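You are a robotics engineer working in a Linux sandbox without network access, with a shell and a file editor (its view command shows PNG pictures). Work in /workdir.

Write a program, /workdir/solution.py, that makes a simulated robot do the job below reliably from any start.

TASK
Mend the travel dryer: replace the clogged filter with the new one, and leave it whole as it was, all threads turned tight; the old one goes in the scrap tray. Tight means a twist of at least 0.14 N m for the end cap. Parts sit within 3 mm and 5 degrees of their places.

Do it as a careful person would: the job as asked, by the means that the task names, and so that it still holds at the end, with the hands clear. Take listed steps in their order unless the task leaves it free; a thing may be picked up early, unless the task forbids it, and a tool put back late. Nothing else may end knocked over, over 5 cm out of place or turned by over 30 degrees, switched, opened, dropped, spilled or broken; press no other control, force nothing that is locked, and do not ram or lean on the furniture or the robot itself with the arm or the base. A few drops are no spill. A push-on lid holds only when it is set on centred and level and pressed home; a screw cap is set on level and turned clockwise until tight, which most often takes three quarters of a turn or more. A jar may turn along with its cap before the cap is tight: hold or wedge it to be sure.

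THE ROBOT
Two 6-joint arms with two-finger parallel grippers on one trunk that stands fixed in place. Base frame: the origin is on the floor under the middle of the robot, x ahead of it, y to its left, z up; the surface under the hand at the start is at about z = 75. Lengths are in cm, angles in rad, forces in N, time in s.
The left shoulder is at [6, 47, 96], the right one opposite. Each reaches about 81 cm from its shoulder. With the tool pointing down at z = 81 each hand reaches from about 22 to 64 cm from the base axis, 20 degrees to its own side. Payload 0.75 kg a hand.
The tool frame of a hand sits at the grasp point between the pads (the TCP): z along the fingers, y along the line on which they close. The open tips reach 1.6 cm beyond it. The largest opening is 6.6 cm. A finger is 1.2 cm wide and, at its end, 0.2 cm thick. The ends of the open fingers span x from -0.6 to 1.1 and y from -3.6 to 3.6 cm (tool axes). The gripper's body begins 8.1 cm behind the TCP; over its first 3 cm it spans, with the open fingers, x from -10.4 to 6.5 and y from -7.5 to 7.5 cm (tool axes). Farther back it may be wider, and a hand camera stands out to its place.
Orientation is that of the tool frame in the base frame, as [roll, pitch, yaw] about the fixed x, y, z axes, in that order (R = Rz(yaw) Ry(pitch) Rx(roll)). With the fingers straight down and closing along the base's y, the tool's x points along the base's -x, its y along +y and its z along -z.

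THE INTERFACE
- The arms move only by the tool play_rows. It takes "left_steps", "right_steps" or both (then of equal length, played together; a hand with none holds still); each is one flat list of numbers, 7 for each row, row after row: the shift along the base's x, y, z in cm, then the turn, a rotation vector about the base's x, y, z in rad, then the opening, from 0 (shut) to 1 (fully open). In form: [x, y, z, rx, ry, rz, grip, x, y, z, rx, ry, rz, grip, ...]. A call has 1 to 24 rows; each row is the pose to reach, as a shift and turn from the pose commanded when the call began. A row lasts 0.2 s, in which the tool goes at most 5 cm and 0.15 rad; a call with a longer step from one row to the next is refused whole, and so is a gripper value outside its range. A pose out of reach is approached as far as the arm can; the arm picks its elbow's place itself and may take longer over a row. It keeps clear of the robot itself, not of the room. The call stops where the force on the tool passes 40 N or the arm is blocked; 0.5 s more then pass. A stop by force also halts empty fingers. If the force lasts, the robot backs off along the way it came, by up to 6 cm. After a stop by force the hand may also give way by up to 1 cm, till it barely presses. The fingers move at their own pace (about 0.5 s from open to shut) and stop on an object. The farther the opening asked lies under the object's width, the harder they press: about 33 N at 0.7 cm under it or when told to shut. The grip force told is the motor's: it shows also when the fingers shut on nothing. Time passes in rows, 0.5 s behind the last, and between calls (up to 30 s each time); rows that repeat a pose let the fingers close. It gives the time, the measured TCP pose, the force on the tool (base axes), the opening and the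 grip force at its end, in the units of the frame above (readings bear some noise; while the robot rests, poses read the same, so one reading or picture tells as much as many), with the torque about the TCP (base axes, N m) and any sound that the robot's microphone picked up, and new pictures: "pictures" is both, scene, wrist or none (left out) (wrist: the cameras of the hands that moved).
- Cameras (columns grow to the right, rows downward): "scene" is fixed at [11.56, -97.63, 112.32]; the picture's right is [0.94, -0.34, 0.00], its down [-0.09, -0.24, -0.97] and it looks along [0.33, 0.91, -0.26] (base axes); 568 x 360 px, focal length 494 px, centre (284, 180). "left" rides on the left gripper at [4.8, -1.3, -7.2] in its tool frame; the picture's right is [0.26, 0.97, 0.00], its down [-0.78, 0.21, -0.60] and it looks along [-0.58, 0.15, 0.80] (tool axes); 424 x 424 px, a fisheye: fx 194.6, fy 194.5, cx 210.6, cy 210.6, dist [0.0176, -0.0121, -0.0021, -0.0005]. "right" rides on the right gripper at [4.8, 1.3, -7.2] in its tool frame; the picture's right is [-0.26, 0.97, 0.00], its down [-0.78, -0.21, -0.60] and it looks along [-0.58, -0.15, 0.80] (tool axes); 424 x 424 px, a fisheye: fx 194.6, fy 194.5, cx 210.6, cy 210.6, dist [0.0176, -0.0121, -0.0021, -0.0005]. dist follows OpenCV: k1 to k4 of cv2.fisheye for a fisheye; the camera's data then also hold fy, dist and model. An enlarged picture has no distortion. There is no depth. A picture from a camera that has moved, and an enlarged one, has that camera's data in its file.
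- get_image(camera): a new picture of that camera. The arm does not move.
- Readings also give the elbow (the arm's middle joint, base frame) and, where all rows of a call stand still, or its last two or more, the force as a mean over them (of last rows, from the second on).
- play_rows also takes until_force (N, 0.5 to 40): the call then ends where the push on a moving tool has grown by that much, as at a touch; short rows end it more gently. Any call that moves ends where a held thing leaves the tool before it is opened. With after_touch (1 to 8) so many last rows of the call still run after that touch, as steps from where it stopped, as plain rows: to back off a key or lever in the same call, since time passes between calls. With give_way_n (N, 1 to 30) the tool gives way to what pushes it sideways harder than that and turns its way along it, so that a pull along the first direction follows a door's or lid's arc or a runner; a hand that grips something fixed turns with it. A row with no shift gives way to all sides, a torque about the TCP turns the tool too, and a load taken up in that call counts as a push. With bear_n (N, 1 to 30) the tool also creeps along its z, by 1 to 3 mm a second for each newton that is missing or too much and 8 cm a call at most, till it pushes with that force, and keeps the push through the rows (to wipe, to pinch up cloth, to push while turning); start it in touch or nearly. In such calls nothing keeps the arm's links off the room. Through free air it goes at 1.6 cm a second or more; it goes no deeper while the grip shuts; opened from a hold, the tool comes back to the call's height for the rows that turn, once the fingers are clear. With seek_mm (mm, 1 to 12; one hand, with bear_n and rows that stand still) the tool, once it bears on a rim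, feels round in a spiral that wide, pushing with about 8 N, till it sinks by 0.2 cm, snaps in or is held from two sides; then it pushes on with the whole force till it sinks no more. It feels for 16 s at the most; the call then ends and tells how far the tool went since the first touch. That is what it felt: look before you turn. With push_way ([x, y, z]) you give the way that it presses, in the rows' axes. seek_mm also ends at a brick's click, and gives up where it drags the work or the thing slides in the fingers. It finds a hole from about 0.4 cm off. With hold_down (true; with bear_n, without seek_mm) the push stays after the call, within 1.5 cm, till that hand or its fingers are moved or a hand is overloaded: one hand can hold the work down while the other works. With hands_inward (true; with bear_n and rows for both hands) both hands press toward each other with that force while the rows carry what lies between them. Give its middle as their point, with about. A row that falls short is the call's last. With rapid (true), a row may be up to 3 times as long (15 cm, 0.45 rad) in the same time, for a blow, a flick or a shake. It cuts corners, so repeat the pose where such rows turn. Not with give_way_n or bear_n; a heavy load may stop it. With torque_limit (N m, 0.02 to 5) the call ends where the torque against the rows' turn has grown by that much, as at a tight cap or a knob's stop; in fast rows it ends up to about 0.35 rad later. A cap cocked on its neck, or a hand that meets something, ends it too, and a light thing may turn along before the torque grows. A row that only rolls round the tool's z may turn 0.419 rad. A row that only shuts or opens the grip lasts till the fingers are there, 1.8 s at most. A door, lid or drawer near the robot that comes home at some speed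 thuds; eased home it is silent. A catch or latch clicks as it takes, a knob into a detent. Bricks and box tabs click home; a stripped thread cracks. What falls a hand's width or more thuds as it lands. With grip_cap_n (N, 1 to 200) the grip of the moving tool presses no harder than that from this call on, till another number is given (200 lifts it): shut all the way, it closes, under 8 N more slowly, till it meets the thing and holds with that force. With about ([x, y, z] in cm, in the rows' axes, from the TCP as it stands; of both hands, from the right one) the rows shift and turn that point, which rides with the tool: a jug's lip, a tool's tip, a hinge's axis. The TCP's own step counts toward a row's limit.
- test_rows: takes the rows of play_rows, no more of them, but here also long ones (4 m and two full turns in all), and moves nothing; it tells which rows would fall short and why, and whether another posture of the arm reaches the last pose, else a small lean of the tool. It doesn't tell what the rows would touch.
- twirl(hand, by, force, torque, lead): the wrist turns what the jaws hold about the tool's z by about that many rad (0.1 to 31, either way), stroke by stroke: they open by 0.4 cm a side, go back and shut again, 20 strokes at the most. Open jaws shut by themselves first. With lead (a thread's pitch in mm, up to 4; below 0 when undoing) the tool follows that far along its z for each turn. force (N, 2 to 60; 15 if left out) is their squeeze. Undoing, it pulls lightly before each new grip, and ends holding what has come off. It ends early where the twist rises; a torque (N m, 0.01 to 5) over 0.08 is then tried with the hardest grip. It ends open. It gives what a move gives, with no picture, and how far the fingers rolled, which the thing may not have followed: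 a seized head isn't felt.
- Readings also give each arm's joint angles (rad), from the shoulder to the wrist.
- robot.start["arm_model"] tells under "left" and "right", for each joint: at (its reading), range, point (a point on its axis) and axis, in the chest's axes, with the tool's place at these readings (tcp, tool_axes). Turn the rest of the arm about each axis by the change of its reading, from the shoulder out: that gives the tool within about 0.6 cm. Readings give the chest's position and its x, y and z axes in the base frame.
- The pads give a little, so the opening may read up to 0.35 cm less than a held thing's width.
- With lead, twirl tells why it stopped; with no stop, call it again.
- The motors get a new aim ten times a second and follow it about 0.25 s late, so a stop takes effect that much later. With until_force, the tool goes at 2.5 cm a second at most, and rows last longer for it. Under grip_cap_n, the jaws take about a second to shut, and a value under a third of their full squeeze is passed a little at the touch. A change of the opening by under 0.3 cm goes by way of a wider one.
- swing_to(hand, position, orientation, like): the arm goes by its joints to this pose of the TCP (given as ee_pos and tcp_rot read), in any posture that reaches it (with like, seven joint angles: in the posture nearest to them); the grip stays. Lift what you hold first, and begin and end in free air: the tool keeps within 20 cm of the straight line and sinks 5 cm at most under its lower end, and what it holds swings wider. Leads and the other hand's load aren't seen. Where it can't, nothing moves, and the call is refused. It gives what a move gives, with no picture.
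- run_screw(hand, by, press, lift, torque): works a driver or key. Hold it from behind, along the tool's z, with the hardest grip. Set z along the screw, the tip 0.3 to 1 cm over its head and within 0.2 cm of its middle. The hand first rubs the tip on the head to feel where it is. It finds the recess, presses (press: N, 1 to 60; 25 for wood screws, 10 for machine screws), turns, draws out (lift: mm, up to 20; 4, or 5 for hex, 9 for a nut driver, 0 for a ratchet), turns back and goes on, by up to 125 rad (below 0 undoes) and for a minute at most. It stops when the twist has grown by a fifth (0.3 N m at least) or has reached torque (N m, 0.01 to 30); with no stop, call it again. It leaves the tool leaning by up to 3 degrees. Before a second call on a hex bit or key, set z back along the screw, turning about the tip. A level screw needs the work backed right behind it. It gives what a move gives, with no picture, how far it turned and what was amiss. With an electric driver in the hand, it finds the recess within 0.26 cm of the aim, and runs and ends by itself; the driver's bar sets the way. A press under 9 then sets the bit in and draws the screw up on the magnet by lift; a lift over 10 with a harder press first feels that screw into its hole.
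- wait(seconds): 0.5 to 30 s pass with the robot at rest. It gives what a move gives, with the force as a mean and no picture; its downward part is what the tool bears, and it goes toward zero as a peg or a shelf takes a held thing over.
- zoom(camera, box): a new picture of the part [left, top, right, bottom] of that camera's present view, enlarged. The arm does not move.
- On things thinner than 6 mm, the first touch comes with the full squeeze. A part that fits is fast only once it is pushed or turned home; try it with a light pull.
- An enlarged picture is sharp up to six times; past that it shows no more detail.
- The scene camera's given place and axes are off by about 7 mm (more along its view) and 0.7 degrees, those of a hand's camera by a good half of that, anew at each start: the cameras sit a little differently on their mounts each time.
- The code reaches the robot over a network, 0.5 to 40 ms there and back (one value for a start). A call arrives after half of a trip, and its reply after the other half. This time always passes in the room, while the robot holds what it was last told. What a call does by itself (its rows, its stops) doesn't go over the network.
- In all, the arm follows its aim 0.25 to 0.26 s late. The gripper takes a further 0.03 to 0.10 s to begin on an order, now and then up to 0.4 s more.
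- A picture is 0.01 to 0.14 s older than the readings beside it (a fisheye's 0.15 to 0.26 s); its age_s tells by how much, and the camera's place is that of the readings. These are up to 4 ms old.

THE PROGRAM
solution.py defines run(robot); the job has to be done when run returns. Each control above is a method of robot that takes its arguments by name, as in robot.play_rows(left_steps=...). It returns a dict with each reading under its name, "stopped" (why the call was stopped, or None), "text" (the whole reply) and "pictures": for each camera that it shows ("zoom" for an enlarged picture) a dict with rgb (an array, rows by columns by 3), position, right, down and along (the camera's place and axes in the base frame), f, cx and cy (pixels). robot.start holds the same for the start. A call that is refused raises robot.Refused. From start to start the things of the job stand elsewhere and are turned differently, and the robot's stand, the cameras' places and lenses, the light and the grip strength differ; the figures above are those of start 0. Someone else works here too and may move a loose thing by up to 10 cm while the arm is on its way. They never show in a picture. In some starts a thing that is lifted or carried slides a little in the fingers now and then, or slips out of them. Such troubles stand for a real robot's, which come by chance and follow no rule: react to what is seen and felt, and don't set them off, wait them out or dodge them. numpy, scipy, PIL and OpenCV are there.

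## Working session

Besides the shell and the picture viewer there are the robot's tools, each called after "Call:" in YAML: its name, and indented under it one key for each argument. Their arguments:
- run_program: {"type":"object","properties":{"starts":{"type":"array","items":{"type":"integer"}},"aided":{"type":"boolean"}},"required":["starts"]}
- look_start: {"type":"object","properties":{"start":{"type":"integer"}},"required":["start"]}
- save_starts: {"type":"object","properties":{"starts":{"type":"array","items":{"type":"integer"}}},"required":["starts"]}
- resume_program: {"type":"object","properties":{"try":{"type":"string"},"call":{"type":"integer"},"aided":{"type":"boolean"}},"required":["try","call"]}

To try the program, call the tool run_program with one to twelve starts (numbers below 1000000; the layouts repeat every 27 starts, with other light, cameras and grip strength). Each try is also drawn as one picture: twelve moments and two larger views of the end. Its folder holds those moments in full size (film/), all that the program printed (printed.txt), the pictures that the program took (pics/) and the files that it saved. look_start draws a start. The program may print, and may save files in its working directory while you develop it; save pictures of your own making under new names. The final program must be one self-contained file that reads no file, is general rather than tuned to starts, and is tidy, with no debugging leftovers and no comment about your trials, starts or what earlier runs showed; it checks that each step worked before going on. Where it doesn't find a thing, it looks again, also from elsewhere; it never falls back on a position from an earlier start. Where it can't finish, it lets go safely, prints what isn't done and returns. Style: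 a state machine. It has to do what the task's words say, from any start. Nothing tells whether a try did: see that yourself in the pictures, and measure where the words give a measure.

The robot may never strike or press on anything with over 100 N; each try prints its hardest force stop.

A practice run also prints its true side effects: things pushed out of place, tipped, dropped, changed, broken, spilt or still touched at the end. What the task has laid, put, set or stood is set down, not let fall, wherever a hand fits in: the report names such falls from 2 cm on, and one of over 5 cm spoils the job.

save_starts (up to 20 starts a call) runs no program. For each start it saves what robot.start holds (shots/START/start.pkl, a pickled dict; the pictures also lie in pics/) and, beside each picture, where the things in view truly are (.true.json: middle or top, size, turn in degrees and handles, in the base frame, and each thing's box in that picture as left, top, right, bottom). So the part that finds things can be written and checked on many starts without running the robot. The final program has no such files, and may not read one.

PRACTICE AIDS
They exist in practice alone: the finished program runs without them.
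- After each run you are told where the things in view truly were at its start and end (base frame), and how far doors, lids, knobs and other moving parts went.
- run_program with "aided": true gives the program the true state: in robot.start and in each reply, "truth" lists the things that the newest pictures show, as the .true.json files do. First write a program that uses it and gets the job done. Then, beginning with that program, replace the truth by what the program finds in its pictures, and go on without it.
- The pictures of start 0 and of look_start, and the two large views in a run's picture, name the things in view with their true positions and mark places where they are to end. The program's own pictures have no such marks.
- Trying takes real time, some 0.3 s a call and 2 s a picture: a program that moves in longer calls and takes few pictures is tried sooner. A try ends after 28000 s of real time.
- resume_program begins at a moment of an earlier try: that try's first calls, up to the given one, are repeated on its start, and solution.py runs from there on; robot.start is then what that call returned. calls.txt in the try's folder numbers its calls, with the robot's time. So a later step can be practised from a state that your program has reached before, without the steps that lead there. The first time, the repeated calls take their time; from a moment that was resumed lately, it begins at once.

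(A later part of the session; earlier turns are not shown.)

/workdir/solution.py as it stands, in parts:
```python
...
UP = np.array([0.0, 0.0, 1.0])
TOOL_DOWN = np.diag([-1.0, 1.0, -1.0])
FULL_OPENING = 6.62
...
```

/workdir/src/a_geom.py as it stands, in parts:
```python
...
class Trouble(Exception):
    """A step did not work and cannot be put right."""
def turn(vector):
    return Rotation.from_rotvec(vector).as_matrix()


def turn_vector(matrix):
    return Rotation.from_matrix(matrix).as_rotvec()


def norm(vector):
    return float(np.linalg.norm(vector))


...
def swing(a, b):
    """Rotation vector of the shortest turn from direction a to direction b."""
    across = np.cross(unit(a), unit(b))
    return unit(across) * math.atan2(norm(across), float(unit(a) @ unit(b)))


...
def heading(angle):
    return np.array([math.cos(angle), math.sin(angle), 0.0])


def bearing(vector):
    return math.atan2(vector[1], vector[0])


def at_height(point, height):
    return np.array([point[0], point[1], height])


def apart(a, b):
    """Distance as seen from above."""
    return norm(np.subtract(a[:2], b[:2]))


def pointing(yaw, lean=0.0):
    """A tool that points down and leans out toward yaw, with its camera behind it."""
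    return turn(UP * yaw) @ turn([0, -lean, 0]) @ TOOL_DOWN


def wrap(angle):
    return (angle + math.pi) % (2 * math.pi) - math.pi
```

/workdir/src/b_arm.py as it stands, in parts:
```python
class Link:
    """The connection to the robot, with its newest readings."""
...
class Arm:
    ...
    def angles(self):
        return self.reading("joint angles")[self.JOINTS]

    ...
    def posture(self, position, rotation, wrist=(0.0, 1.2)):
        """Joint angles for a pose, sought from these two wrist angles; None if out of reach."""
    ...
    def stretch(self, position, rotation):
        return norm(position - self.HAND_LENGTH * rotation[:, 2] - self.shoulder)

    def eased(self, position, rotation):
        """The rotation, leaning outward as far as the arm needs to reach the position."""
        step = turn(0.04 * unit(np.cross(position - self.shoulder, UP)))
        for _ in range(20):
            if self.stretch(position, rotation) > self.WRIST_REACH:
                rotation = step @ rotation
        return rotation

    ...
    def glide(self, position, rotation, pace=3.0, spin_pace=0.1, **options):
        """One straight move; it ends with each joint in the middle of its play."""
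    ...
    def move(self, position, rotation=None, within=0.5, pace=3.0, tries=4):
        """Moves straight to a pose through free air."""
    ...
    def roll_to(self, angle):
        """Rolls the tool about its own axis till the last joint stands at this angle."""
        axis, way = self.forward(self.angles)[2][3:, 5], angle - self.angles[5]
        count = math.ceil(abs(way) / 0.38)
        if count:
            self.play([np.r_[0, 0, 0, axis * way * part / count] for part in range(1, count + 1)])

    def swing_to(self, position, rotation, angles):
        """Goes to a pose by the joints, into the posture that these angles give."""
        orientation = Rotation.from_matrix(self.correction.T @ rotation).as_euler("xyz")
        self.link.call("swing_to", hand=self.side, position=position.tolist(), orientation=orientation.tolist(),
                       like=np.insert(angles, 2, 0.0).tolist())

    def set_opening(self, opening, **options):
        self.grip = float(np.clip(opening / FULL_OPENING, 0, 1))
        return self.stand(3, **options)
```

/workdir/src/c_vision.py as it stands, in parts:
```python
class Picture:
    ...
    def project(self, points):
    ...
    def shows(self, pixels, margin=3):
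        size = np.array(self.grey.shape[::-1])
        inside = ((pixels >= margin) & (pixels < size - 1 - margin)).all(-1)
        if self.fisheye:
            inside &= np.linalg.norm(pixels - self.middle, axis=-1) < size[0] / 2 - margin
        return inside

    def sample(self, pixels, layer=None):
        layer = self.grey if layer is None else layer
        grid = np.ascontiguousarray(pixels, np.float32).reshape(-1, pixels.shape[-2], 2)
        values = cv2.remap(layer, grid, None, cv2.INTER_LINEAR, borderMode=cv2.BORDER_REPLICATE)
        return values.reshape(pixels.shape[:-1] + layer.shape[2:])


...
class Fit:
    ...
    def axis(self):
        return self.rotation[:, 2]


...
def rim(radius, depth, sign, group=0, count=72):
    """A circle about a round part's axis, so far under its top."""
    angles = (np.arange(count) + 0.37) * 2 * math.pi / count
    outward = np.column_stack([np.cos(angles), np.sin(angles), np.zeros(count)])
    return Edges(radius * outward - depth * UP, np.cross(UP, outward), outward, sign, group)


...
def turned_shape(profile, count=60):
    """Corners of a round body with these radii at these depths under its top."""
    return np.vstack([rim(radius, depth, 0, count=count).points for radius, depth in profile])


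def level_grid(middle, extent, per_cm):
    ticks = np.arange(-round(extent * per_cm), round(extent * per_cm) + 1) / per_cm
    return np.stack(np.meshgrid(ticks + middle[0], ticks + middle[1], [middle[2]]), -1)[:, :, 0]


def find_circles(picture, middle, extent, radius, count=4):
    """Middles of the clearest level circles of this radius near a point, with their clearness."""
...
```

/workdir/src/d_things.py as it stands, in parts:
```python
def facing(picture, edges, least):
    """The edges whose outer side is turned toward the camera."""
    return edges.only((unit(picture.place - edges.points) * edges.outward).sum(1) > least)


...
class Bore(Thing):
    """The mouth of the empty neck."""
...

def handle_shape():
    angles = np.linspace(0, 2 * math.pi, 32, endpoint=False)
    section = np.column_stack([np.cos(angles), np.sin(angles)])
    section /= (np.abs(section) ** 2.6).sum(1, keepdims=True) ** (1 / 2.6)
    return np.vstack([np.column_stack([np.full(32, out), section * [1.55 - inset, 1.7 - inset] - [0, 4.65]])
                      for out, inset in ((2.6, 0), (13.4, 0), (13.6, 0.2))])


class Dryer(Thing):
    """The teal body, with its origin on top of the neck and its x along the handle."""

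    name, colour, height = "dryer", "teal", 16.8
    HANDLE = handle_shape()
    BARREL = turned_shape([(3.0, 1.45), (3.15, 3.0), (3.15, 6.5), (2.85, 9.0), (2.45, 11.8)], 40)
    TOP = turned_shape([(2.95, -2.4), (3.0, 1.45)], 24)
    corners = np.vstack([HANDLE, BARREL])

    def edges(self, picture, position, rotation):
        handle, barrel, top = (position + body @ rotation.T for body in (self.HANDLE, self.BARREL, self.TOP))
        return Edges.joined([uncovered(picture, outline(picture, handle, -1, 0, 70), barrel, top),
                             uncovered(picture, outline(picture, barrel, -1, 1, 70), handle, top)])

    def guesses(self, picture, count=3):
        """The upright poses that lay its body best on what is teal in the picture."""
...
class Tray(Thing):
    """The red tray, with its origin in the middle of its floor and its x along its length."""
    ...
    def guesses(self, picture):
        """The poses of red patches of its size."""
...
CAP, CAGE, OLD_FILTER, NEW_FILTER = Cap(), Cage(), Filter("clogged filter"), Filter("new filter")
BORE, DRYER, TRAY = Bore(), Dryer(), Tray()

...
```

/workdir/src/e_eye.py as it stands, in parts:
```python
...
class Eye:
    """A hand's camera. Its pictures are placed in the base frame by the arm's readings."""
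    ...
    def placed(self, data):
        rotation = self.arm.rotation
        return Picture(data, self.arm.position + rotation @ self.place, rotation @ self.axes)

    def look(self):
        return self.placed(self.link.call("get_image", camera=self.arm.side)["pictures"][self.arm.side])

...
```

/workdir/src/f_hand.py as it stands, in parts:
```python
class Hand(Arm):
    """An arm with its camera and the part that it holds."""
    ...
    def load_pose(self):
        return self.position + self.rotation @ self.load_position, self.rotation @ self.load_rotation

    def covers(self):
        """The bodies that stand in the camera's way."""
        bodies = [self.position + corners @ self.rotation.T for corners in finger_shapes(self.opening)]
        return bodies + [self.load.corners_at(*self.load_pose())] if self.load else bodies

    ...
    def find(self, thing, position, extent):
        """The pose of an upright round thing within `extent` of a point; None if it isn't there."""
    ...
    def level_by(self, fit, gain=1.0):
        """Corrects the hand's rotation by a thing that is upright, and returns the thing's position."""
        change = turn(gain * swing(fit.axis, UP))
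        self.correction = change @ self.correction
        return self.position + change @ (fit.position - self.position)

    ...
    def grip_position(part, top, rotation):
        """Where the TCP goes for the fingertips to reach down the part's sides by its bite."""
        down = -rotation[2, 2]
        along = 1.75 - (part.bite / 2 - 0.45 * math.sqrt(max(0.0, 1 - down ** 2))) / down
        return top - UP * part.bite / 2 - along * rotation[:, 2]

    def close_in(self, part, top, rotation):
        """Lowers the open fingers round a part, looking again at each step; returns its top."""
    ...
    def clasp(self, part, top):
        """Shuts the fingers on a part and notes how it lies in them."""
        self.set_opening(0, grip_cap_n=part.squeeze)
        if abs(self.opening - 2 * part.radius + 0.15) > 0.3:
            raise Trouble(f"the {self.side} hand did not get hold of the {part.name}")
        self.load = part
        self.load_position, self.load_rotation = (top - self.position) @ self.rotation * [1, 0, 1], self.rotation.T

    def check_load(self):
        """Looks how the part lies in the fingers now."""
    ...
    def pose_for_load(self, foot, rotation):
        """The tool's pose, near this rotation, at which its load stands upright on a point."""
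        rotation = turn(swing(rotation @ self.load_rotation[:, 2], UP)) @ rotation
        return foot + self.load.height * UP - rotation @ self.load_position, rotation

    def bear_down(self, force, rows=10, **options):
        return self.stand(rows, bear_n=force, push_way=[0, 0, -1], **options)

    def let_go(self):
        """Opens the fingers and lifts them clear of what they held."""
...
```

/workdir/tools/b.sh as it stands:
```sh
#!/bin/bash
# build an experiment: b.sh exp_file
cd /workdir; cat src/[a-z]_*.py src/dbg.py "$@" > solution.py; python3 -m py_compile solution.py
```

View /tmp/m.png

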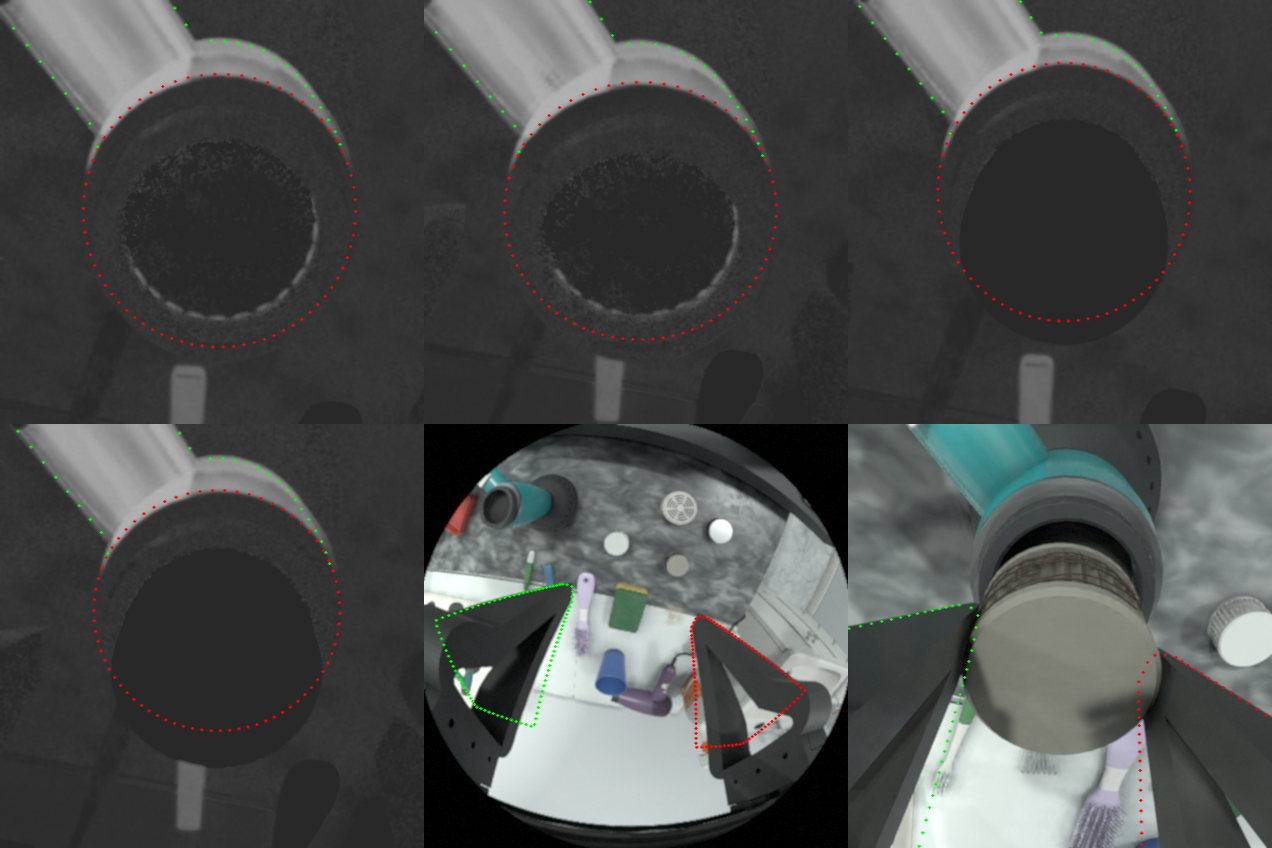

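```bash
cd /workdir; python3 - <<'EOF'
s=open('/workdir/src/d_things.py').read()
s=s.replace('''def handle_shape():''','''class Collar(Thing):
    """The line under the neck at which the teal body begins."""

    name, colour = "dryer's neck", "teal"
    corners = turned_shape([(3.2, 0), (3.2, 4)], 24)

    def edges(self, picture, position, rotation):
        return facing(picture, rim(3.03, 1.35, 1, count=180).placed(position, rotation), 0.0)


def handle_shape():''').replace('(2.45, 11.8)','(2.52, 11.8)').replace('BORE, DRYER, TRAY = Bore(), Dryer(), Tray()','BORE, COLLAR, DRYER, TRAY = Bore(), Collar(), Dryer(), Tray()')
open('/workdir/src/d_things.py','w').write(s)
EOF
cat > src/g_bench.py <<'EOF'
class Bench:
    """Both hands and what is known of the things on the table: ways, views and searches."""

    def __init__(self, robot):
        self.link = Link(robot)
        self.left, self.right = Hand(self.link, "left"), Hand(self.link, "right")
        self.neck, self.handle_yaw, self.tray = None, None, None
        self.on_table = {}

    def obstacles(self, hand, but=None):
        """Balls that fill what this hand must keep clear of."""
        other = self.right if hand is self.left else self.left
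        balls = [np.column_stack(other.balls(other.position, other.rotation))]
        if self.neck is not None:
            balls += [[*self.neck - depth * UP, 3.2] for depth in (0.3, 3, 6, 9, 12)]
            balls += [[*self.neck - 19 * UP, 6.3]]
            balls += [[*self.neck - 4.5 * UP + out * heading(self.handle_yaw), 2.0] for out in (5, 7.5, 10, 12.3)]
        balls += [[*top - UP * part.height / 2, part.radius + 0.3]
                  for part, top in self.on_table.items() if part is not but]
        return np.vstack(balls)

    def clearance(self, hand, poses, but=None):
        obstacles, least = self.obstacles(hand, but), math.inf
        for pose in poses:
            middles, radii = hand.balls(*pose)
            gaps = np.linalg.norm(middles[:, None] - obstacles[:, :3], axis=-1) - radii[:, None] - obstacles[:, 3]
            least = min(least, gaps.min())
        return least

    def travel(self, hand, position, rotation):
        """Goes to a pose by the lowest way that is clear."""
        start, goal = (hand.position, hand.rotation), (position, hand.eased(position, rotation))
        needed = min(3.0, self.clearance(hand, [start, goal]) - 0.3)
        for height in (0, 86, 92, 97, 101, 105, 109):
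            way = [(at_height(place, height), hand.eased(at_height(place, height), turned))
                   for place, turned in (start, goal) if place[2] < height] + [goal]
            poses = [(a + part * (b - a), turn(part * turn_vector(after @ before.T)) @ before)
                     for (a, before), (b, after) in zip([start] + way, way) for part in np.linspace(0, 1, 16)]
            if self.clearance(hand, poses) > needed:
                break
        for pose in way:
            hand.move(*pose, within=1.0)

    def rest(self, hand):
        self.travel(hand, hand.rest_position, TOOL_DOWN)

    def calibrate(self, hand):
        """Calibrates a camera, trying its fingers against several backgrounds."""
        for yaw, lean, out in ((0, 0.7, 0), (0, 1.0, 0), (-0.4, 0.85, 3), (0.4, 0.85, 3), (0, 0.5, 5)):
            hand.move(np.array([32.0 + out, 0.7 * hand.rest_position[1], 110.0]), pointing(yaw, lean), 1.5)
            if hand.eye.calibrate():
                return
        raise Trouble(f"the {hand.side} camera does not make out its fingers")

    def views(self, hand, target):
        """Takes the hand to one place after another from which it sees the table round a point."""
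        side = math.copysign(1.0, hand.shoulder[1])
        for x, y, z in ((1, 6, 110), (6, 14, 108), (-2, -3, 112), (4, 24, 108), (9, 4, 104)):
            position = np.array([min(max(target[0] + x, 27), 42), side * max(side * target[1] + y, 4), z])
            self.travel(hand, position, TOOL_DOWN)
            yield hand.eye.look()

    def find_dryer(self):
        hand = self.left
        for picture in self.views(hand, [31, 9] if self.neck is None else self.neck):
            for guess in DRYER.guesses(picture):
                fit = hand.see(DRYER, *guess, 1.2, (1.5, 1.5, 1.5, 0.03, 0.03, 0.15))
                if fit:
                    self.neck, self.handle_yaw = fit.position, bearing(fit.rotation[:, 0])
                    return
        raise Trouble("the dryer is not to be seen standing on the table")

    def find_tray(self):
        hand = self.right
        for picture in self.views(hand, [35, -18] if self.tray is None else self.tray):
            if self.see_tray(picture):
                return
        raise Trouble("the scrap tray is not to be seen")

    def see_tray(self, picture):
        for guess in TRAY.guesses(picture):
            fit = measure(picture, TRAY, *guess, 1.2, (1.5, 1.5, 1.0, 0.02, 0.02, 0.15), self.right.covers())
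            if fit.share > TRAY.sure:
                self.tray = fit.position
                return True
        return False

    def spot_part(self, hand, picture, part):
        """Looks for a part that stands on the table in this picture."""
        others = [top for other, top in self.on_table.items() if other is not part]
        for middle, clearness in find_circles(picture, np.array([34, 16, TABLE + part.height]), 34, part.circle, 6):
            if clearness > 0.45 and 18 < middle[0] < 58 and apart(middle, self.neck) > 7:
                fit = hand.find(part, middle, 1.5)
                if fit and abs(fit.position[2] - middle[2]) < 2.0 and all(apart(fit.position, top) > 3 for top in others):
                    self.on_table[part] = fit.position
                    return True
        return False

    def find_part(self, part):
        for picture in self.views(self.left, self.on_table.get(part, self.neck + [2, 14, 0])):
            if self.spot_part(self.left, picture, part):
                return
        raise Trouble(f"the {part.name} is not to be seen standing on the table")

    def free_spots(self, picture):
        """Places on the bare mat to the left of the dryer, the handiest first."""
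        grid = level_grid([34, self.neck[1] + 18, TABLE], 24, 2)
        pixels = picture.project(grid)
        colours = picture.sample(pixels, cv2.GaussianBlur(picture.rgb, (0, 0), 1.0))
        grey = colours.mean(-1)
        mat = np.median(grey[np.linalg.norm(grid - (at_height(self.neck, TABLE) + [2, 14, 0]), axis=-1) < 9])
        strange = (grey > 1.7 * mat + 10) | (grey < 0.4 * mat) | (np.ptp(colours, axis=-1) > 0.3 * grey + 8)
        strange |= ~picture.shows(pixels)
        clutter = cv2.blur(np.float32(strange), (21, 21), borderType=cv2.BORDER_REPLICATE)
        cost = 60 * clutter + 0.2 * np.linalg.norm(grid - at_height(self.neck + [0, 17, 0], TABLE), axis=-1)
        cost += 2 * np.maximum(0, 27.5 - grid[..., 0]) + 2 * np.maximum(0, grid[..., 0] - 41)
        cost += 2 * np.maximum(0, 14 - np.linalg.norm(grid[..., :2] - self.neck[:2], axis=-1))
        cost += 2 * np.maximum(0, self.neck[1] + 8 - grid[..., 1])
        return grid.reshape(-1, 3), cost.ravel()

    def free_spot(self, spots):
        places, cost = spots
        for top in self.on_table.values():
            cost = cost + 2 * np.maximum(0, 9.5 - np.linalg.norm(places[:, :2] - top[:2], axis=1))
        return places[cost.argmin()]

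    def grip_rotation(self, hand, part, top):
        """The most upright grip on a part that is within reach and clear of other things."""
        choices = []
        for lean in (0.0, 0.35, 0.55, 0.7, 0.85):
            for swivel in np.radians(np.arange(-84, 85, 12)):
                yaw = bearing(top - hand.shoulder) + swivel
                rotation = pointing(yaw, lean)
                poses = [(hand.grip_position(part, top, rotation) + height * UP, rotation) for height in (0, 3, 6)]
                if hand.stretch(*poses[1]) < hand.WRIST_REACH + 0.5:
                    room = min(2.0, self.clearance(hand, poses, part))
                    choices.append((room - 3 * lean - 0.4 * abs(swivel if lean else yaw), yaw, lean))
        if not choices:
            raise Trouble(f"the {part.name} is out of the {hand.side} hand's reach")
        return pointing(*max(choices)[1:])


EOF
cat > src/h_job.py <<'EOF'
class Job(Bench):
    """The state machine. Each state does one step, checks it, and names the next."""

    PITCH = 0.3
    STROKE = 2.85

    def __init__(self, robot):
        super().__init__(robot)
        self.holding, self.spots, self.undone = False, None, 0.0

    def hold_poses(self, rotation_in_handle):
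        """The right hand's poses far from the handle, near it and on it."""
        frame = turn(UP * self.handle_yaw)
        rotation, above = frame @ rotation_in_handle, frame @ np.cross([1, 0, 0], -rotation_in_handle[:, 1])
        grip = self.neck + frame @ [11.3, 0, -4.65] + 0.3 * above
        return [(grip + back * frame[:, 0] + up * above, rotation) for back, up in ((7, 9), (2, 6), (0, 0))]

    def hold(self):
        """The right hand takes the handle's end, well away from the switch."""
        hand = self.right
        if self.holding:
            return
        self.rest(hand)
        choices = []
        for lean, roll in ((1.15, 0), (1.15, 0.3), (1.15, -0.3), (1.1, 0.55), (1.1, -0.55), (1.0, 0.8), (1.0, -0.8)):
            grip = turn([roll, 0, 0]) @ pointing(math.pi, lean)
            poses = self.hold_poses(grip)
            postures = [hand.posture(*poses[0], wrist) for wrist in ((0, -0.8), (1.2, -0.8), (-1.2, -0.8), (1.2, 1), (-1.2, 1))]
            choices = [angles for angles in postures if angles is not None and abs(angles[5]) < 2.4]
            if choices and all(hand.stretch(*pose) < hand.WRIST_REACH for pose in poses):
                break
        if not choices:
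            raise Trouble("the handle is out of the right hand's reach")
        hand.swing_to(*poses[0], min(choices, key=lambda angles: norm(angles - hand.angles)))
        for step, across in ((0, 3.0), (1, 1.0)):
            hand.move(*self.hold_poses(grip)[step], within=0.5)
            fit = hand.see(DRYER, self.neck, turn(UP * self.handle_yaw), across, (1.5, 1.5, 1.5, 0.05, 0.05, 0.1))
            if not fit:
                raise Trouble("the handle is not in front of the right hand")
            self.neck, self.handle_yaw = hand.level_by(fit), bearing(fit.rotation[:, 0])
        hand.move(*self.hold_poses(grip)[2], within=0.15, pace=1.0, tries=3)
        self.holding, self.retreat = True, self.hold_poses(grip)[1::-1]
        hand.set_opening(0, grip_cap_n=200)
        if not 2.7 < hand.opening < 3.7:
            raise Trouble("the right hand did not get hold of the handle")

    def release(self):
        hand = self.right
        if self.holding:
            hand.set_opening(FULL_OPENING)
            for pose in self.retreat:
                hand.move(*pose, within=1.0, pace=1.5)
            hand.swing_to(hand.rest_position, TOOL_DOWN, hand.posture(hand.rest_position, TOOL_DOWN))
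            self.holding = False

    def come_over(self, hand, part, top):
        """Brings the open hand over a part; returns the part's top and the grip's rotation."""
        rotation = self.grip_rotation(hand, part, top)
        self.travel(hand, hand.grip_position(part, top, rotation) + (part.bite + 5) * UP, rotation)
        fit = hand.find(part, top, 4.0)
        if not fit:
            raise Trouble(f"the {part.name} is not where it was")
        return hand.level_by(fit), rotation

    def lift_from_dryer(self, hand, part):
        top, rotation = self.come_over(hand, part, self.neck + part.seat * UP)
        top = hand.close_in(part, top, rotation)
        self.neck = top - part.seat * UP
        hand.clasp(part, top)
        hand.move(hand.position + 3.0 * UP, rotation, 0.3, pace=0.4)
        hand.check_load()

    def lift_from_table(self, part):
        hand = self.left
        self.find_part(part)
        top, rotation = self.come_over(hand, part, self.on_table[part])
        top = hand.close_in(part, top, rotation)
        hand.clasp(part, top)
        del self.on_table[part]
        hand.move(hand.position + 3.0 * UP, rotation, 0.5, pace=1.0)

    def set_down(self, hand, foot, rotation):
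        part = hand.load
        self.travel(hand, *hand.pose_for_load(foot + 4.0 * UP, rotation))
        hand.check_load()
        hand.move(*hand.pose_for_load(foot + 1.3 * UP, rotation), within=0.3, pace=1.0)
        hand.bear_down(4)
        top = hand.load_pose()[0]
        hand.let_go()
        fit = hand.see(part, top)
        return fit.position if fit else top

    def park(self):
        hand, part, foot = self.left, self.left.load, self.free_spot(self.spots)
        self.on_table[part] = self.set_down(hand, foot, self.grip_rotation(hand, part, foot + part.height * UP))

    def put_on_dryer(self, beneath):
        """Sets the left hand's load on the dryer, whose topmost part is `beneath`."""
        hand, part = self.left, self.left.load
        self.hold()
        rotation = TOOL_DOWN
        self.travel(hand, *hand.pose_for_load(self.neck + [4.5, 0, beneath.seat + 4.0], rotation))
        fit = hand.find(beneath, self.neck + beneath.seat * UP, 3.5)
        if not fit:
            raise Trouble(f"the {beneath.name} is not where it was")
        self.neck = hand.level_by(fit) - beneath.seat * UP
        hand.check_load()
        for gap in (1.5, 0.6, 0.6, 0.6):
            hand.move(*hand.pose_for_load(self.neck + (beneath.seat + gap) * UP, rotation), within=0.1, pace=1.0, tries=2)
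            fit = hand.see(COLLAR, self.neck, LEVEL, 0.5, (1, 1, 0.02, 1e-4, 1e-4, 1e-4))
            if not fit:
                raise Trouble("the dryer's neck is not to be seen")
            self.neck = at_height(fit.position, self.neck[2])
            if gap < 1 and apart(hand.load_pose()[0], self.neck) < 0.1:
                break
        hand.bear_down(8, 4, seek_mm=3)
        return hand.load_pose()[0][2] - self.neck[2] - part.seat

    def take_cap(self, top, angle):
        """Grips the cap on the dryer with the wrist rolled to this angle."""
        hand = self.left
        hand.roll_to(angle)
        rotation = turn(swing(-hand.rotation[:, 2], UP)) @ hand.rotation
        top = hand.close_in(CAP, top, rotation)
        hand.clasp(CAP, top)
        return top

    def turn_cap(self, by, **options):
        hand = self.left
        position, rotation = hand.position, turn(swing(-hand.rotation[:, 2], UP)) @ hand.rotation
        for angle in np.linspace(0, by, math.ceil(abs(by) / 0.96) + 1)[1:]:
            rise = self.PITCH * angle / (2 * math.pi)
            if hand.glide(position + rise * UP, turn(angle * UP) @ rotation, **options)["stopped"]:
                return False
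        return True

    def prepare(self):
        self.calibrate(self.right)
        self.rest(self.right)
        self.calibrate(self.left)
        return self.survey

    def survey(self):
        self.find_dryer()
        fit = self.left.find(CAP, self.neck + CAP.seat * UP, 3.0)
        if not fit:
            raise Trouble("the end cap is not to be seen on the dryer")
        self.neck = self.left.level_by(fit) - CAP.seat * UP
        self.find_part(NEW_FILTER)
        self.spots = self.free_spots(self.left.eye.look())
        return self.unscrew_cap

    def unscrew_cap(self):
        hand = self.left
        self.hold()
        top, _ = self.come_over(hand, CAP, self.neck + CAP.seat * UP)
        self.neck = top - CAP.seat * UP
        for stroke in range(3):
            top = self.take_cap(top, -self.STROKE)
            self.turn_cap(2 * self.STROKE)
            top = hand.load_pose()[0]
            if stroke < 2:
                hand.let_go()
        self.right.eye.look()
        hand.move(hand.position + 0.8 * UP, None, 0.2, pace=0.2)
        self.right.eye.look()
        hand.move(hand.position + 3.5 * UP, None, 0.3, pace=0.5)
        hand.roll_to(0.5)
        self.park()
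        return self.remove_cage

    def remove_cage(self):
        self.lift_from_dryer(self.left, CAGE)
        self.park()
        return self.scrap_old_filter

    def scrap_old_filter(self):
        hand = self.right
        self.rest(self.left)
        self.release()
        self.find_tray()
        self.lift_from_dryer(hand, OLD_FILTER)
        rotation = turn(UP * wrap(1.6 - bearing(-hand.rotation[:, 0]))) @ hand.rotation
        self.travel(hand, *hand.pose_for_load(self.tray + 8.0 * UP, rotation))
        self.see_tray(hand.eye.look())
        self.set_down(hand, self.tray, rotation)
        return self.insert_new_filter

    def insert_new_filter(self):
        self.hold()
        self.lift_from_table(NEW_FILTER)
        print("proud", self.put_on_dryer(BORE))
        self.left.let_go()
        self.left.see(NEW_FILTER, self.neck + NEW_FILTER.seat * UP)
        return self.put_cage_back

    def put_cage_back(self):
        self.lift_from_table(CAGE)
        print("proud", self.put_on_dryer(NEW_FILTER))
        self.left.let_go()
        self.left.see(CAGE, self.neck + CAGE.seat * UP)
        return self.put_cap_back

    def put_cap_back(self):
        self.lift_from_table(CAP)
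        print("proud", self.put_on_dryer(CAGE))
        return self.tighten_cap

    def tighten_cap(self):
        hand = self.left
        for _ in range(5):
            top = hand.load_pose()[0]
            hand.let_go()
            self.take_cap(top, self.STROKE)
            if not self.turn_cap(-2 * self.STROKE, torque_limit=0.3):
                break
        hand.let_go()
        hand.roll_to(0.5)
        hand.see(CAP, self.neck + CAP.seat * UP)
        return self.finish

    def finish(self):
        self.rest(self.left)
        self.release()

    def work(self):
        state = self.prepare
        while state:
            state = state()


def run(robot):
    Job(robot).work()
EOF
cat > src/dbg.py <<'EOF'


import pickle, traceback, time as _time
np.set_printoptions(precision=2, suppress=True, linewidth=200)
LOG, FITS, LINKS = [], [], []
_call = Link.call
def _said(reply):
    return " | ".join(l for l in reply["text"].split("\n") if l and not l.startswith(("left_", "right_", "chest", "time", "left joints", "right joints")))
def _logged(self, control, **kw):
    if not LINKS: LINKS.append(self)
    out = _call(self, control, **kw)
    LOG.append((len(LOG) + 1, control, kw, {k: v for k, v in self.readings.items() if k not in ("pictures", "arm_model")}))
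    opts = {k: v for k, v in kw.items() if not k.endswith("_steps")}
    if control == "swing_to" or (control == "play_rows" and (opts or out["stopped"])):
        s = kw.get("hand") or ("left" if "left_steps" in kw else "right"); r = self.readings
        print(f"    #{len(LOG)} t={r['time']:.0f} {s[0]} {opts if control == 'play_rows' else control} p={np.array(r[s + '_ee_pos'])} F={r[s + '_force']} T={r[s + '_torque']} w={r[s + '_gripper_width']} gf={r[s + '_gripper_force']} j6={r[s + '_joint angles'][6]} {_said(out)[:330]}")
    return out
Link.call = _logged
def truth(name):
    for t in LINKS[0].readings.get("truth", []):
        if t["name"] == name and "centre" in t: return t
_measure = measure
def measure(picture, thing, position, rotation, across, trust, covers=(), deep=None):
    fit = _measure(picture, thing, position, rotation, across, trust, covers, deep)
    t = truth({"dryer": "cordless travel dryer", "empty neck": "cordless travel dryer", "dryer's neck": "cordless travel dryer"}.get(thing.name, thing.name))
    extra = f"true {t['centre']} yaw {t['yaw']} tilt {t['tilt']}" if t else ""
    print(f"  #{len(LOG)} see {thing.name}: {fit.position} d={fit.position - position} tilt={np.degrees(fit.axis[:2]).round(1)} share={fit.share:.2f}" + (f" yaw={math.degrees(bearing(fit.rotation[:, 0])):.0f}" if thing is DRYER else ""), extra)
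    ok, jpg = cv2.imencode(".png", np.asarray(picture.data["rgb"], np.uint8))
    FITS.append(dict(n=len(LOG), png=jpg, data={k: v for k, v in picture.data.items() if k != "rgb"}, place=picture.place, axes=picture.axes, thing=thing.name,
                     args=(position, rotation, across, trust, list(covers), deep), fit=(fit.position, fit.rotation, fit.share), truth=t))
    return fit
def _trace(cls, name, show=None):
    f = getattr(cls, name)
    def g(self, *a, **k):
        print(f"{name} #{len(LOG)} t={LINKS[0].readings['time'] if LINKS else 0:.0f}", *[getattr(x, "name", getattr(x, "side", "")) for x in a if hasattr(x, "name") or hasattr(x, "side")])
        if show is None and isinstance(self, Job): STATES.append((len(LOG), name, _snapshot(self)))
        return f(self, *a, **k)
    g.__name__ = name; g.__doc__ = f.__doc__
    setattr(cls, name, g)
STATES = []
def _plain(v):
    if isinstance(v, Thing): return ("thing", v.name)
    if isinstance(v, dict): return {_plain(k): _plain(x) for k, x in v.items()}
    if isinstance(v, list): return [_plain(x) for x in v]
    return v
def _back(v):
    if isinstance(v, tuple) and len(v) == 2 and isinstance(v[0], str) and v[0] == "thing": return {t.name: t for t in (CAP, CAGE, OLD_FILTER, NEW_FILTER, BORE)}[v[1]]
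    if isinstance(v, dict): return {_back(k): _back(x) for k, x in v.items()}
    if isinstance(v, list): return [_back(x) for x in v]
    return v
def _snapshot(job):
    pick = lambda o, skip: _plain({k: v for k, v in vars(o).items() if k not in skip and not callable(v)})
    return copy.deepcopy(dict(job=pick(job, ("link", "left", "right")), **{h.side: (pick(h, ("link", "eye")), h.eye.place, h.eye.axes) for h in (job.left, job.right)}))
for _n in ("prepare", "survey", "unscrew_cap", "remove_cage", "scrap_old_filter", "insert_new_filter", "put_cage_back", "put_cap_back", "tighten_cap", "finish"): _trace(Job, _n)
for _n in ("hold", "release", "park", "take_cap", "find_dryer", "find_part", "find_tray", "put_on_dryer"): _trace(Job, _n, 1)
_level = Hand.level_by
def _level_by(self, fit, gain=1.0):
    out = _level(self, fit, gain)
    if gain == 1: print("    lean", self.side, np.degrees(turn_vector(self.correction)).round(1), out)
    return out
Hand.level_by = _level_by
_cal = Eye.calibrate
def _calibrate(self):
    ok = _cal(self); print("  calibrate", self.arm.side, ok, self.place); return ok
Eye.calibrate = _calibrate
_check = Hand.check_load
def _check_load(self):
    ok = _check(self); print("    load", ok, self.load_position, np.degrees(self.load_rotation[:2, 2]).round(1), self.opening); return ok
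Hand.check_load = _check_load
RESUME = None
def run(robot):
    try:
        if RESUME:
            folder, state = RESUME; d = pickle.load(open(f"/workdir/runs/{folder}/log.pkl", "rb"))
            now = dict(robot.start); robot.start = d["start"]; job = Job(robot); job.link.readings.update(now); LINKS.append(job.link)
            snap = [s for n, name, s in d["states"] if name == state][0]; vars(job).update(_back(snap["job"]))
            for h in (job.left, job.right): vars(h).update(_back(snap[h.side][0])); h.eye.place, h.eye.axes = snap[h.side][1:]
            experiment(job, state)
        else:
            Job(robot).work()
    except Exception:
        print(traceback.format_exc()[-900:])
    print("cpu", round(_time.process_time()), "calls", len(LOG))
    pickle.dump(dict(log=LOG, fits=FITS, states=STATES, start=robot.start), open("log.pkl", "wb"))
def experiment(job, state):
    state = getattr(job, state)
    while state: state = state()
EOF
tools/b.sh
```

```text
(no output)
```

Call:
run_program:
  starts: [4]
  aided: true

```text
start 4: the program ran to its end; ended at 418 s after 257 calls; force stops 0; side effects: hd body is still touched; hd cap is still touched; picture: runs/018_start4/film.png
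truly, at the start (base frame, cm): cordless travel dryer middle [33.2, 4.5, 83.4], turned -66.0 degrees; new filter middle [37.3, 31.8, 76.5], turned 52.0 degrees; end cap middle [31.6, 8.1, 92.5], turned -66.0 degrees; scrap tray top [47.2, -17.0, 75.4], turned -77.0 degrees; scrap tray middle [47.2, -17.0, 76.4], turned -77.0 degrees; sponge middle [55.0, 25.0, 76.6]; brush-cleaning rake middle [55.1, 8.0, 75.7], turned 10.0 degrees; old toothbrush middle [56.0, 1.5, 75.8], turned -10.0 degrees; lilac hairbrush middle [60.6, 16.0, 76.4], turned 3.0 degrees
truly, at the end (base frame, cm): cordless travel dryer middle [32.9, 5.5, 83.4], turned -67.0 degrees; new filter middle [31.2, 9.1, 92.5], turned 53.0 degrees; mesh cage middle [32.1, 9.6, 94.1], turned -60.0 degrees; end cap middle [35.9, 9.8, 100.1], turned 81.0 degrees; clogged filter middle [47.4, -16.4, 76.9], turned -38.0 degrees; scrap tray top [47.4, -16.8, 75.4], turned -77.0 degrees; old toothbrush middle [56.0, 1.5, 75.8], turned -10.0 degrees; scrap tray middle [47.4, -16.8, 76.4], turned -77.0 degrees; brush-cleaning rake middle [55.1, 8.0, 75.7], turned 10.0 degrees; lilac hairbrush middle [60.6, 16.0, 76.4], turned 3.0 degrees; sponge middle [55.0, 25.0, 76.6]; dryer leaflet middle [71.5, -23.5, 88.3], turned -90.0 degrees; plastic cup middle [70.5, 25.0, 80.0], turned -90.0 degrees
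truly, parts that move: centre table drawer slides from 0 (shut) to 344 (open) mm: 0 at the start, 0 to 0 on the way, 0 at the end; top left table drawer slides from 0 (shut) to 344 (open) mm: 0 at the start, 0 to 0 on the way, 0 at the end; hair dryer switch slides from 0 (shut) to 24 (open) mm: -0 at the start, -0 to -0 on the way, -0 at the end; spray bottle trigger turns from 0 (shut) to 20 (open) degrees: -0 at the start, -0 to -0 on the way, -0 at the end
rue [32.9, 5.4, 83.4] yaw -67.0 tilt 0
    #233 t=385 l {'bear_n': 8, 'push_way': [0, 0, -1], 'seek_mm': 3} p=[31.78  9.47 95.09] F=[0.4, -1.3, 2.0] T=[0.05, 0.11, -0.03] w=4.65 gf=15.2 j6=0.881 the left tool went since the first touch: [-0.02, -0.14, -0.63] | stopped in row 4 (left hand): it sank and bears again, or is held from two sides; the commanded pose is now the measured one
proud 0.5316312995480019
  #238 see mesh cage: [31.03  9.86 94.02] d=[-0.59  0.07 -0.29] tilt=[-1.4  3.6] share=0.40 true [32.0, 9.5, 94.2] yaw -60.0 tilt 35
put_cap_back #238 t=391
find_part #238 t=391 end cap
  #241 see end cap: [32.91 27.08 77.42] d=[ 0.18 -0.11 -0.98] tilt=[-0.5 -6.4] share=0.91 true [32.0, 23.5, 76.7] yaw 80.0 tilt 0
  #243 see end cap: [32.56 24.07 77.78] d=[-0.01 -0.1   0.36] tilt=[-0.5 -6.4] share=0.90 true [32.0, 23.5, 76.7] yaw 80.0 tilt 0
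    lean left [ 0.4 -1.  -0. ] [32.51 23.37 78.17]
  #246 see end cap: [32.13 23.53 78.19] d=[-0.37  0.16  0.02] tilt=[-0.5 -0.3] share=0.90 true [32.0, 23.5, 76.7] yaw 80.0 tilt 0
  #249 see end cap: [32.12 23.59 78.2 ] d=[0.   0.07 0.01] tilt=[-0.1 -0.2] share=0.90 true [32.0, 23.5, 76.7] yaw 80.0 tilt 0
  #252 see end cap: [32.13 23.57 78.21] d=[ 0.01 -0.02  0.01] tilt=[-0.1  0. ] share=0.90 true [32.0, 23.5, 76.7] yaw 80.0 tilt 0
    #253 t=411 l {'grip_cap_n': 200} p=[32.11 23.55 77.56] F=[-3.3, 3.4, 0.9] T=[-0.04, -0.1, -0.01] w=5.78 gf=25.1 j6=0.707 
put_on_dryer #254 t=413 mesh cage
hold #254 t=413
  #257 see mesh cage: [32.12  9.2  94.81] d=[ 0.09 -0.01  0.5 ] tilt=[-1.4 -2.1] share=0.44 true [32.1, 9.6, 94.1] yaw -60.0 tilt 37
  #257 see mesh cage: [31.14  8.54 92.77] d=[ 0.35 -0.   -1.54] tilt=[-0.4 -0.3] share=0.28 true [32.1, 9.6, 94.1] yaw -60.0 tilt 37
  #257 see mesh cage: [32.91  9.56 94.78] d=[-0.37 -0.31  0.46] tilt=[ 0.3 -3.1] share=0.49 true [32.1, 9.6, 94.1] yaw -60.0 tilt 37
Traceback (most recent call last):
  File "solution.py", line 1299, in run
    Job(robot).work()
    ~~~~~~~~~~~~~~~^^
  File "solution.py", line 1215, in work
    state = state()
  File "solution.py", line 1256, in g
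    return f(self, *a, **k)
  File "solution.py", line 1192, in put_cap_back
    print("proud", self.put_on_dryer(CAGE))
                   ~~~~~~~~~~~~~~~~~^^^^^^
  File "solution.py", line 1256, in g
    return f(self, *a, **k)
  File "solution.py", line 1091, in put_on_dryer
    raise Trouble(f"the {beneath.name} is not where it was")
<run_path>.Trouble: the mesh cage is not where it was

cpu 18 calls 257
```

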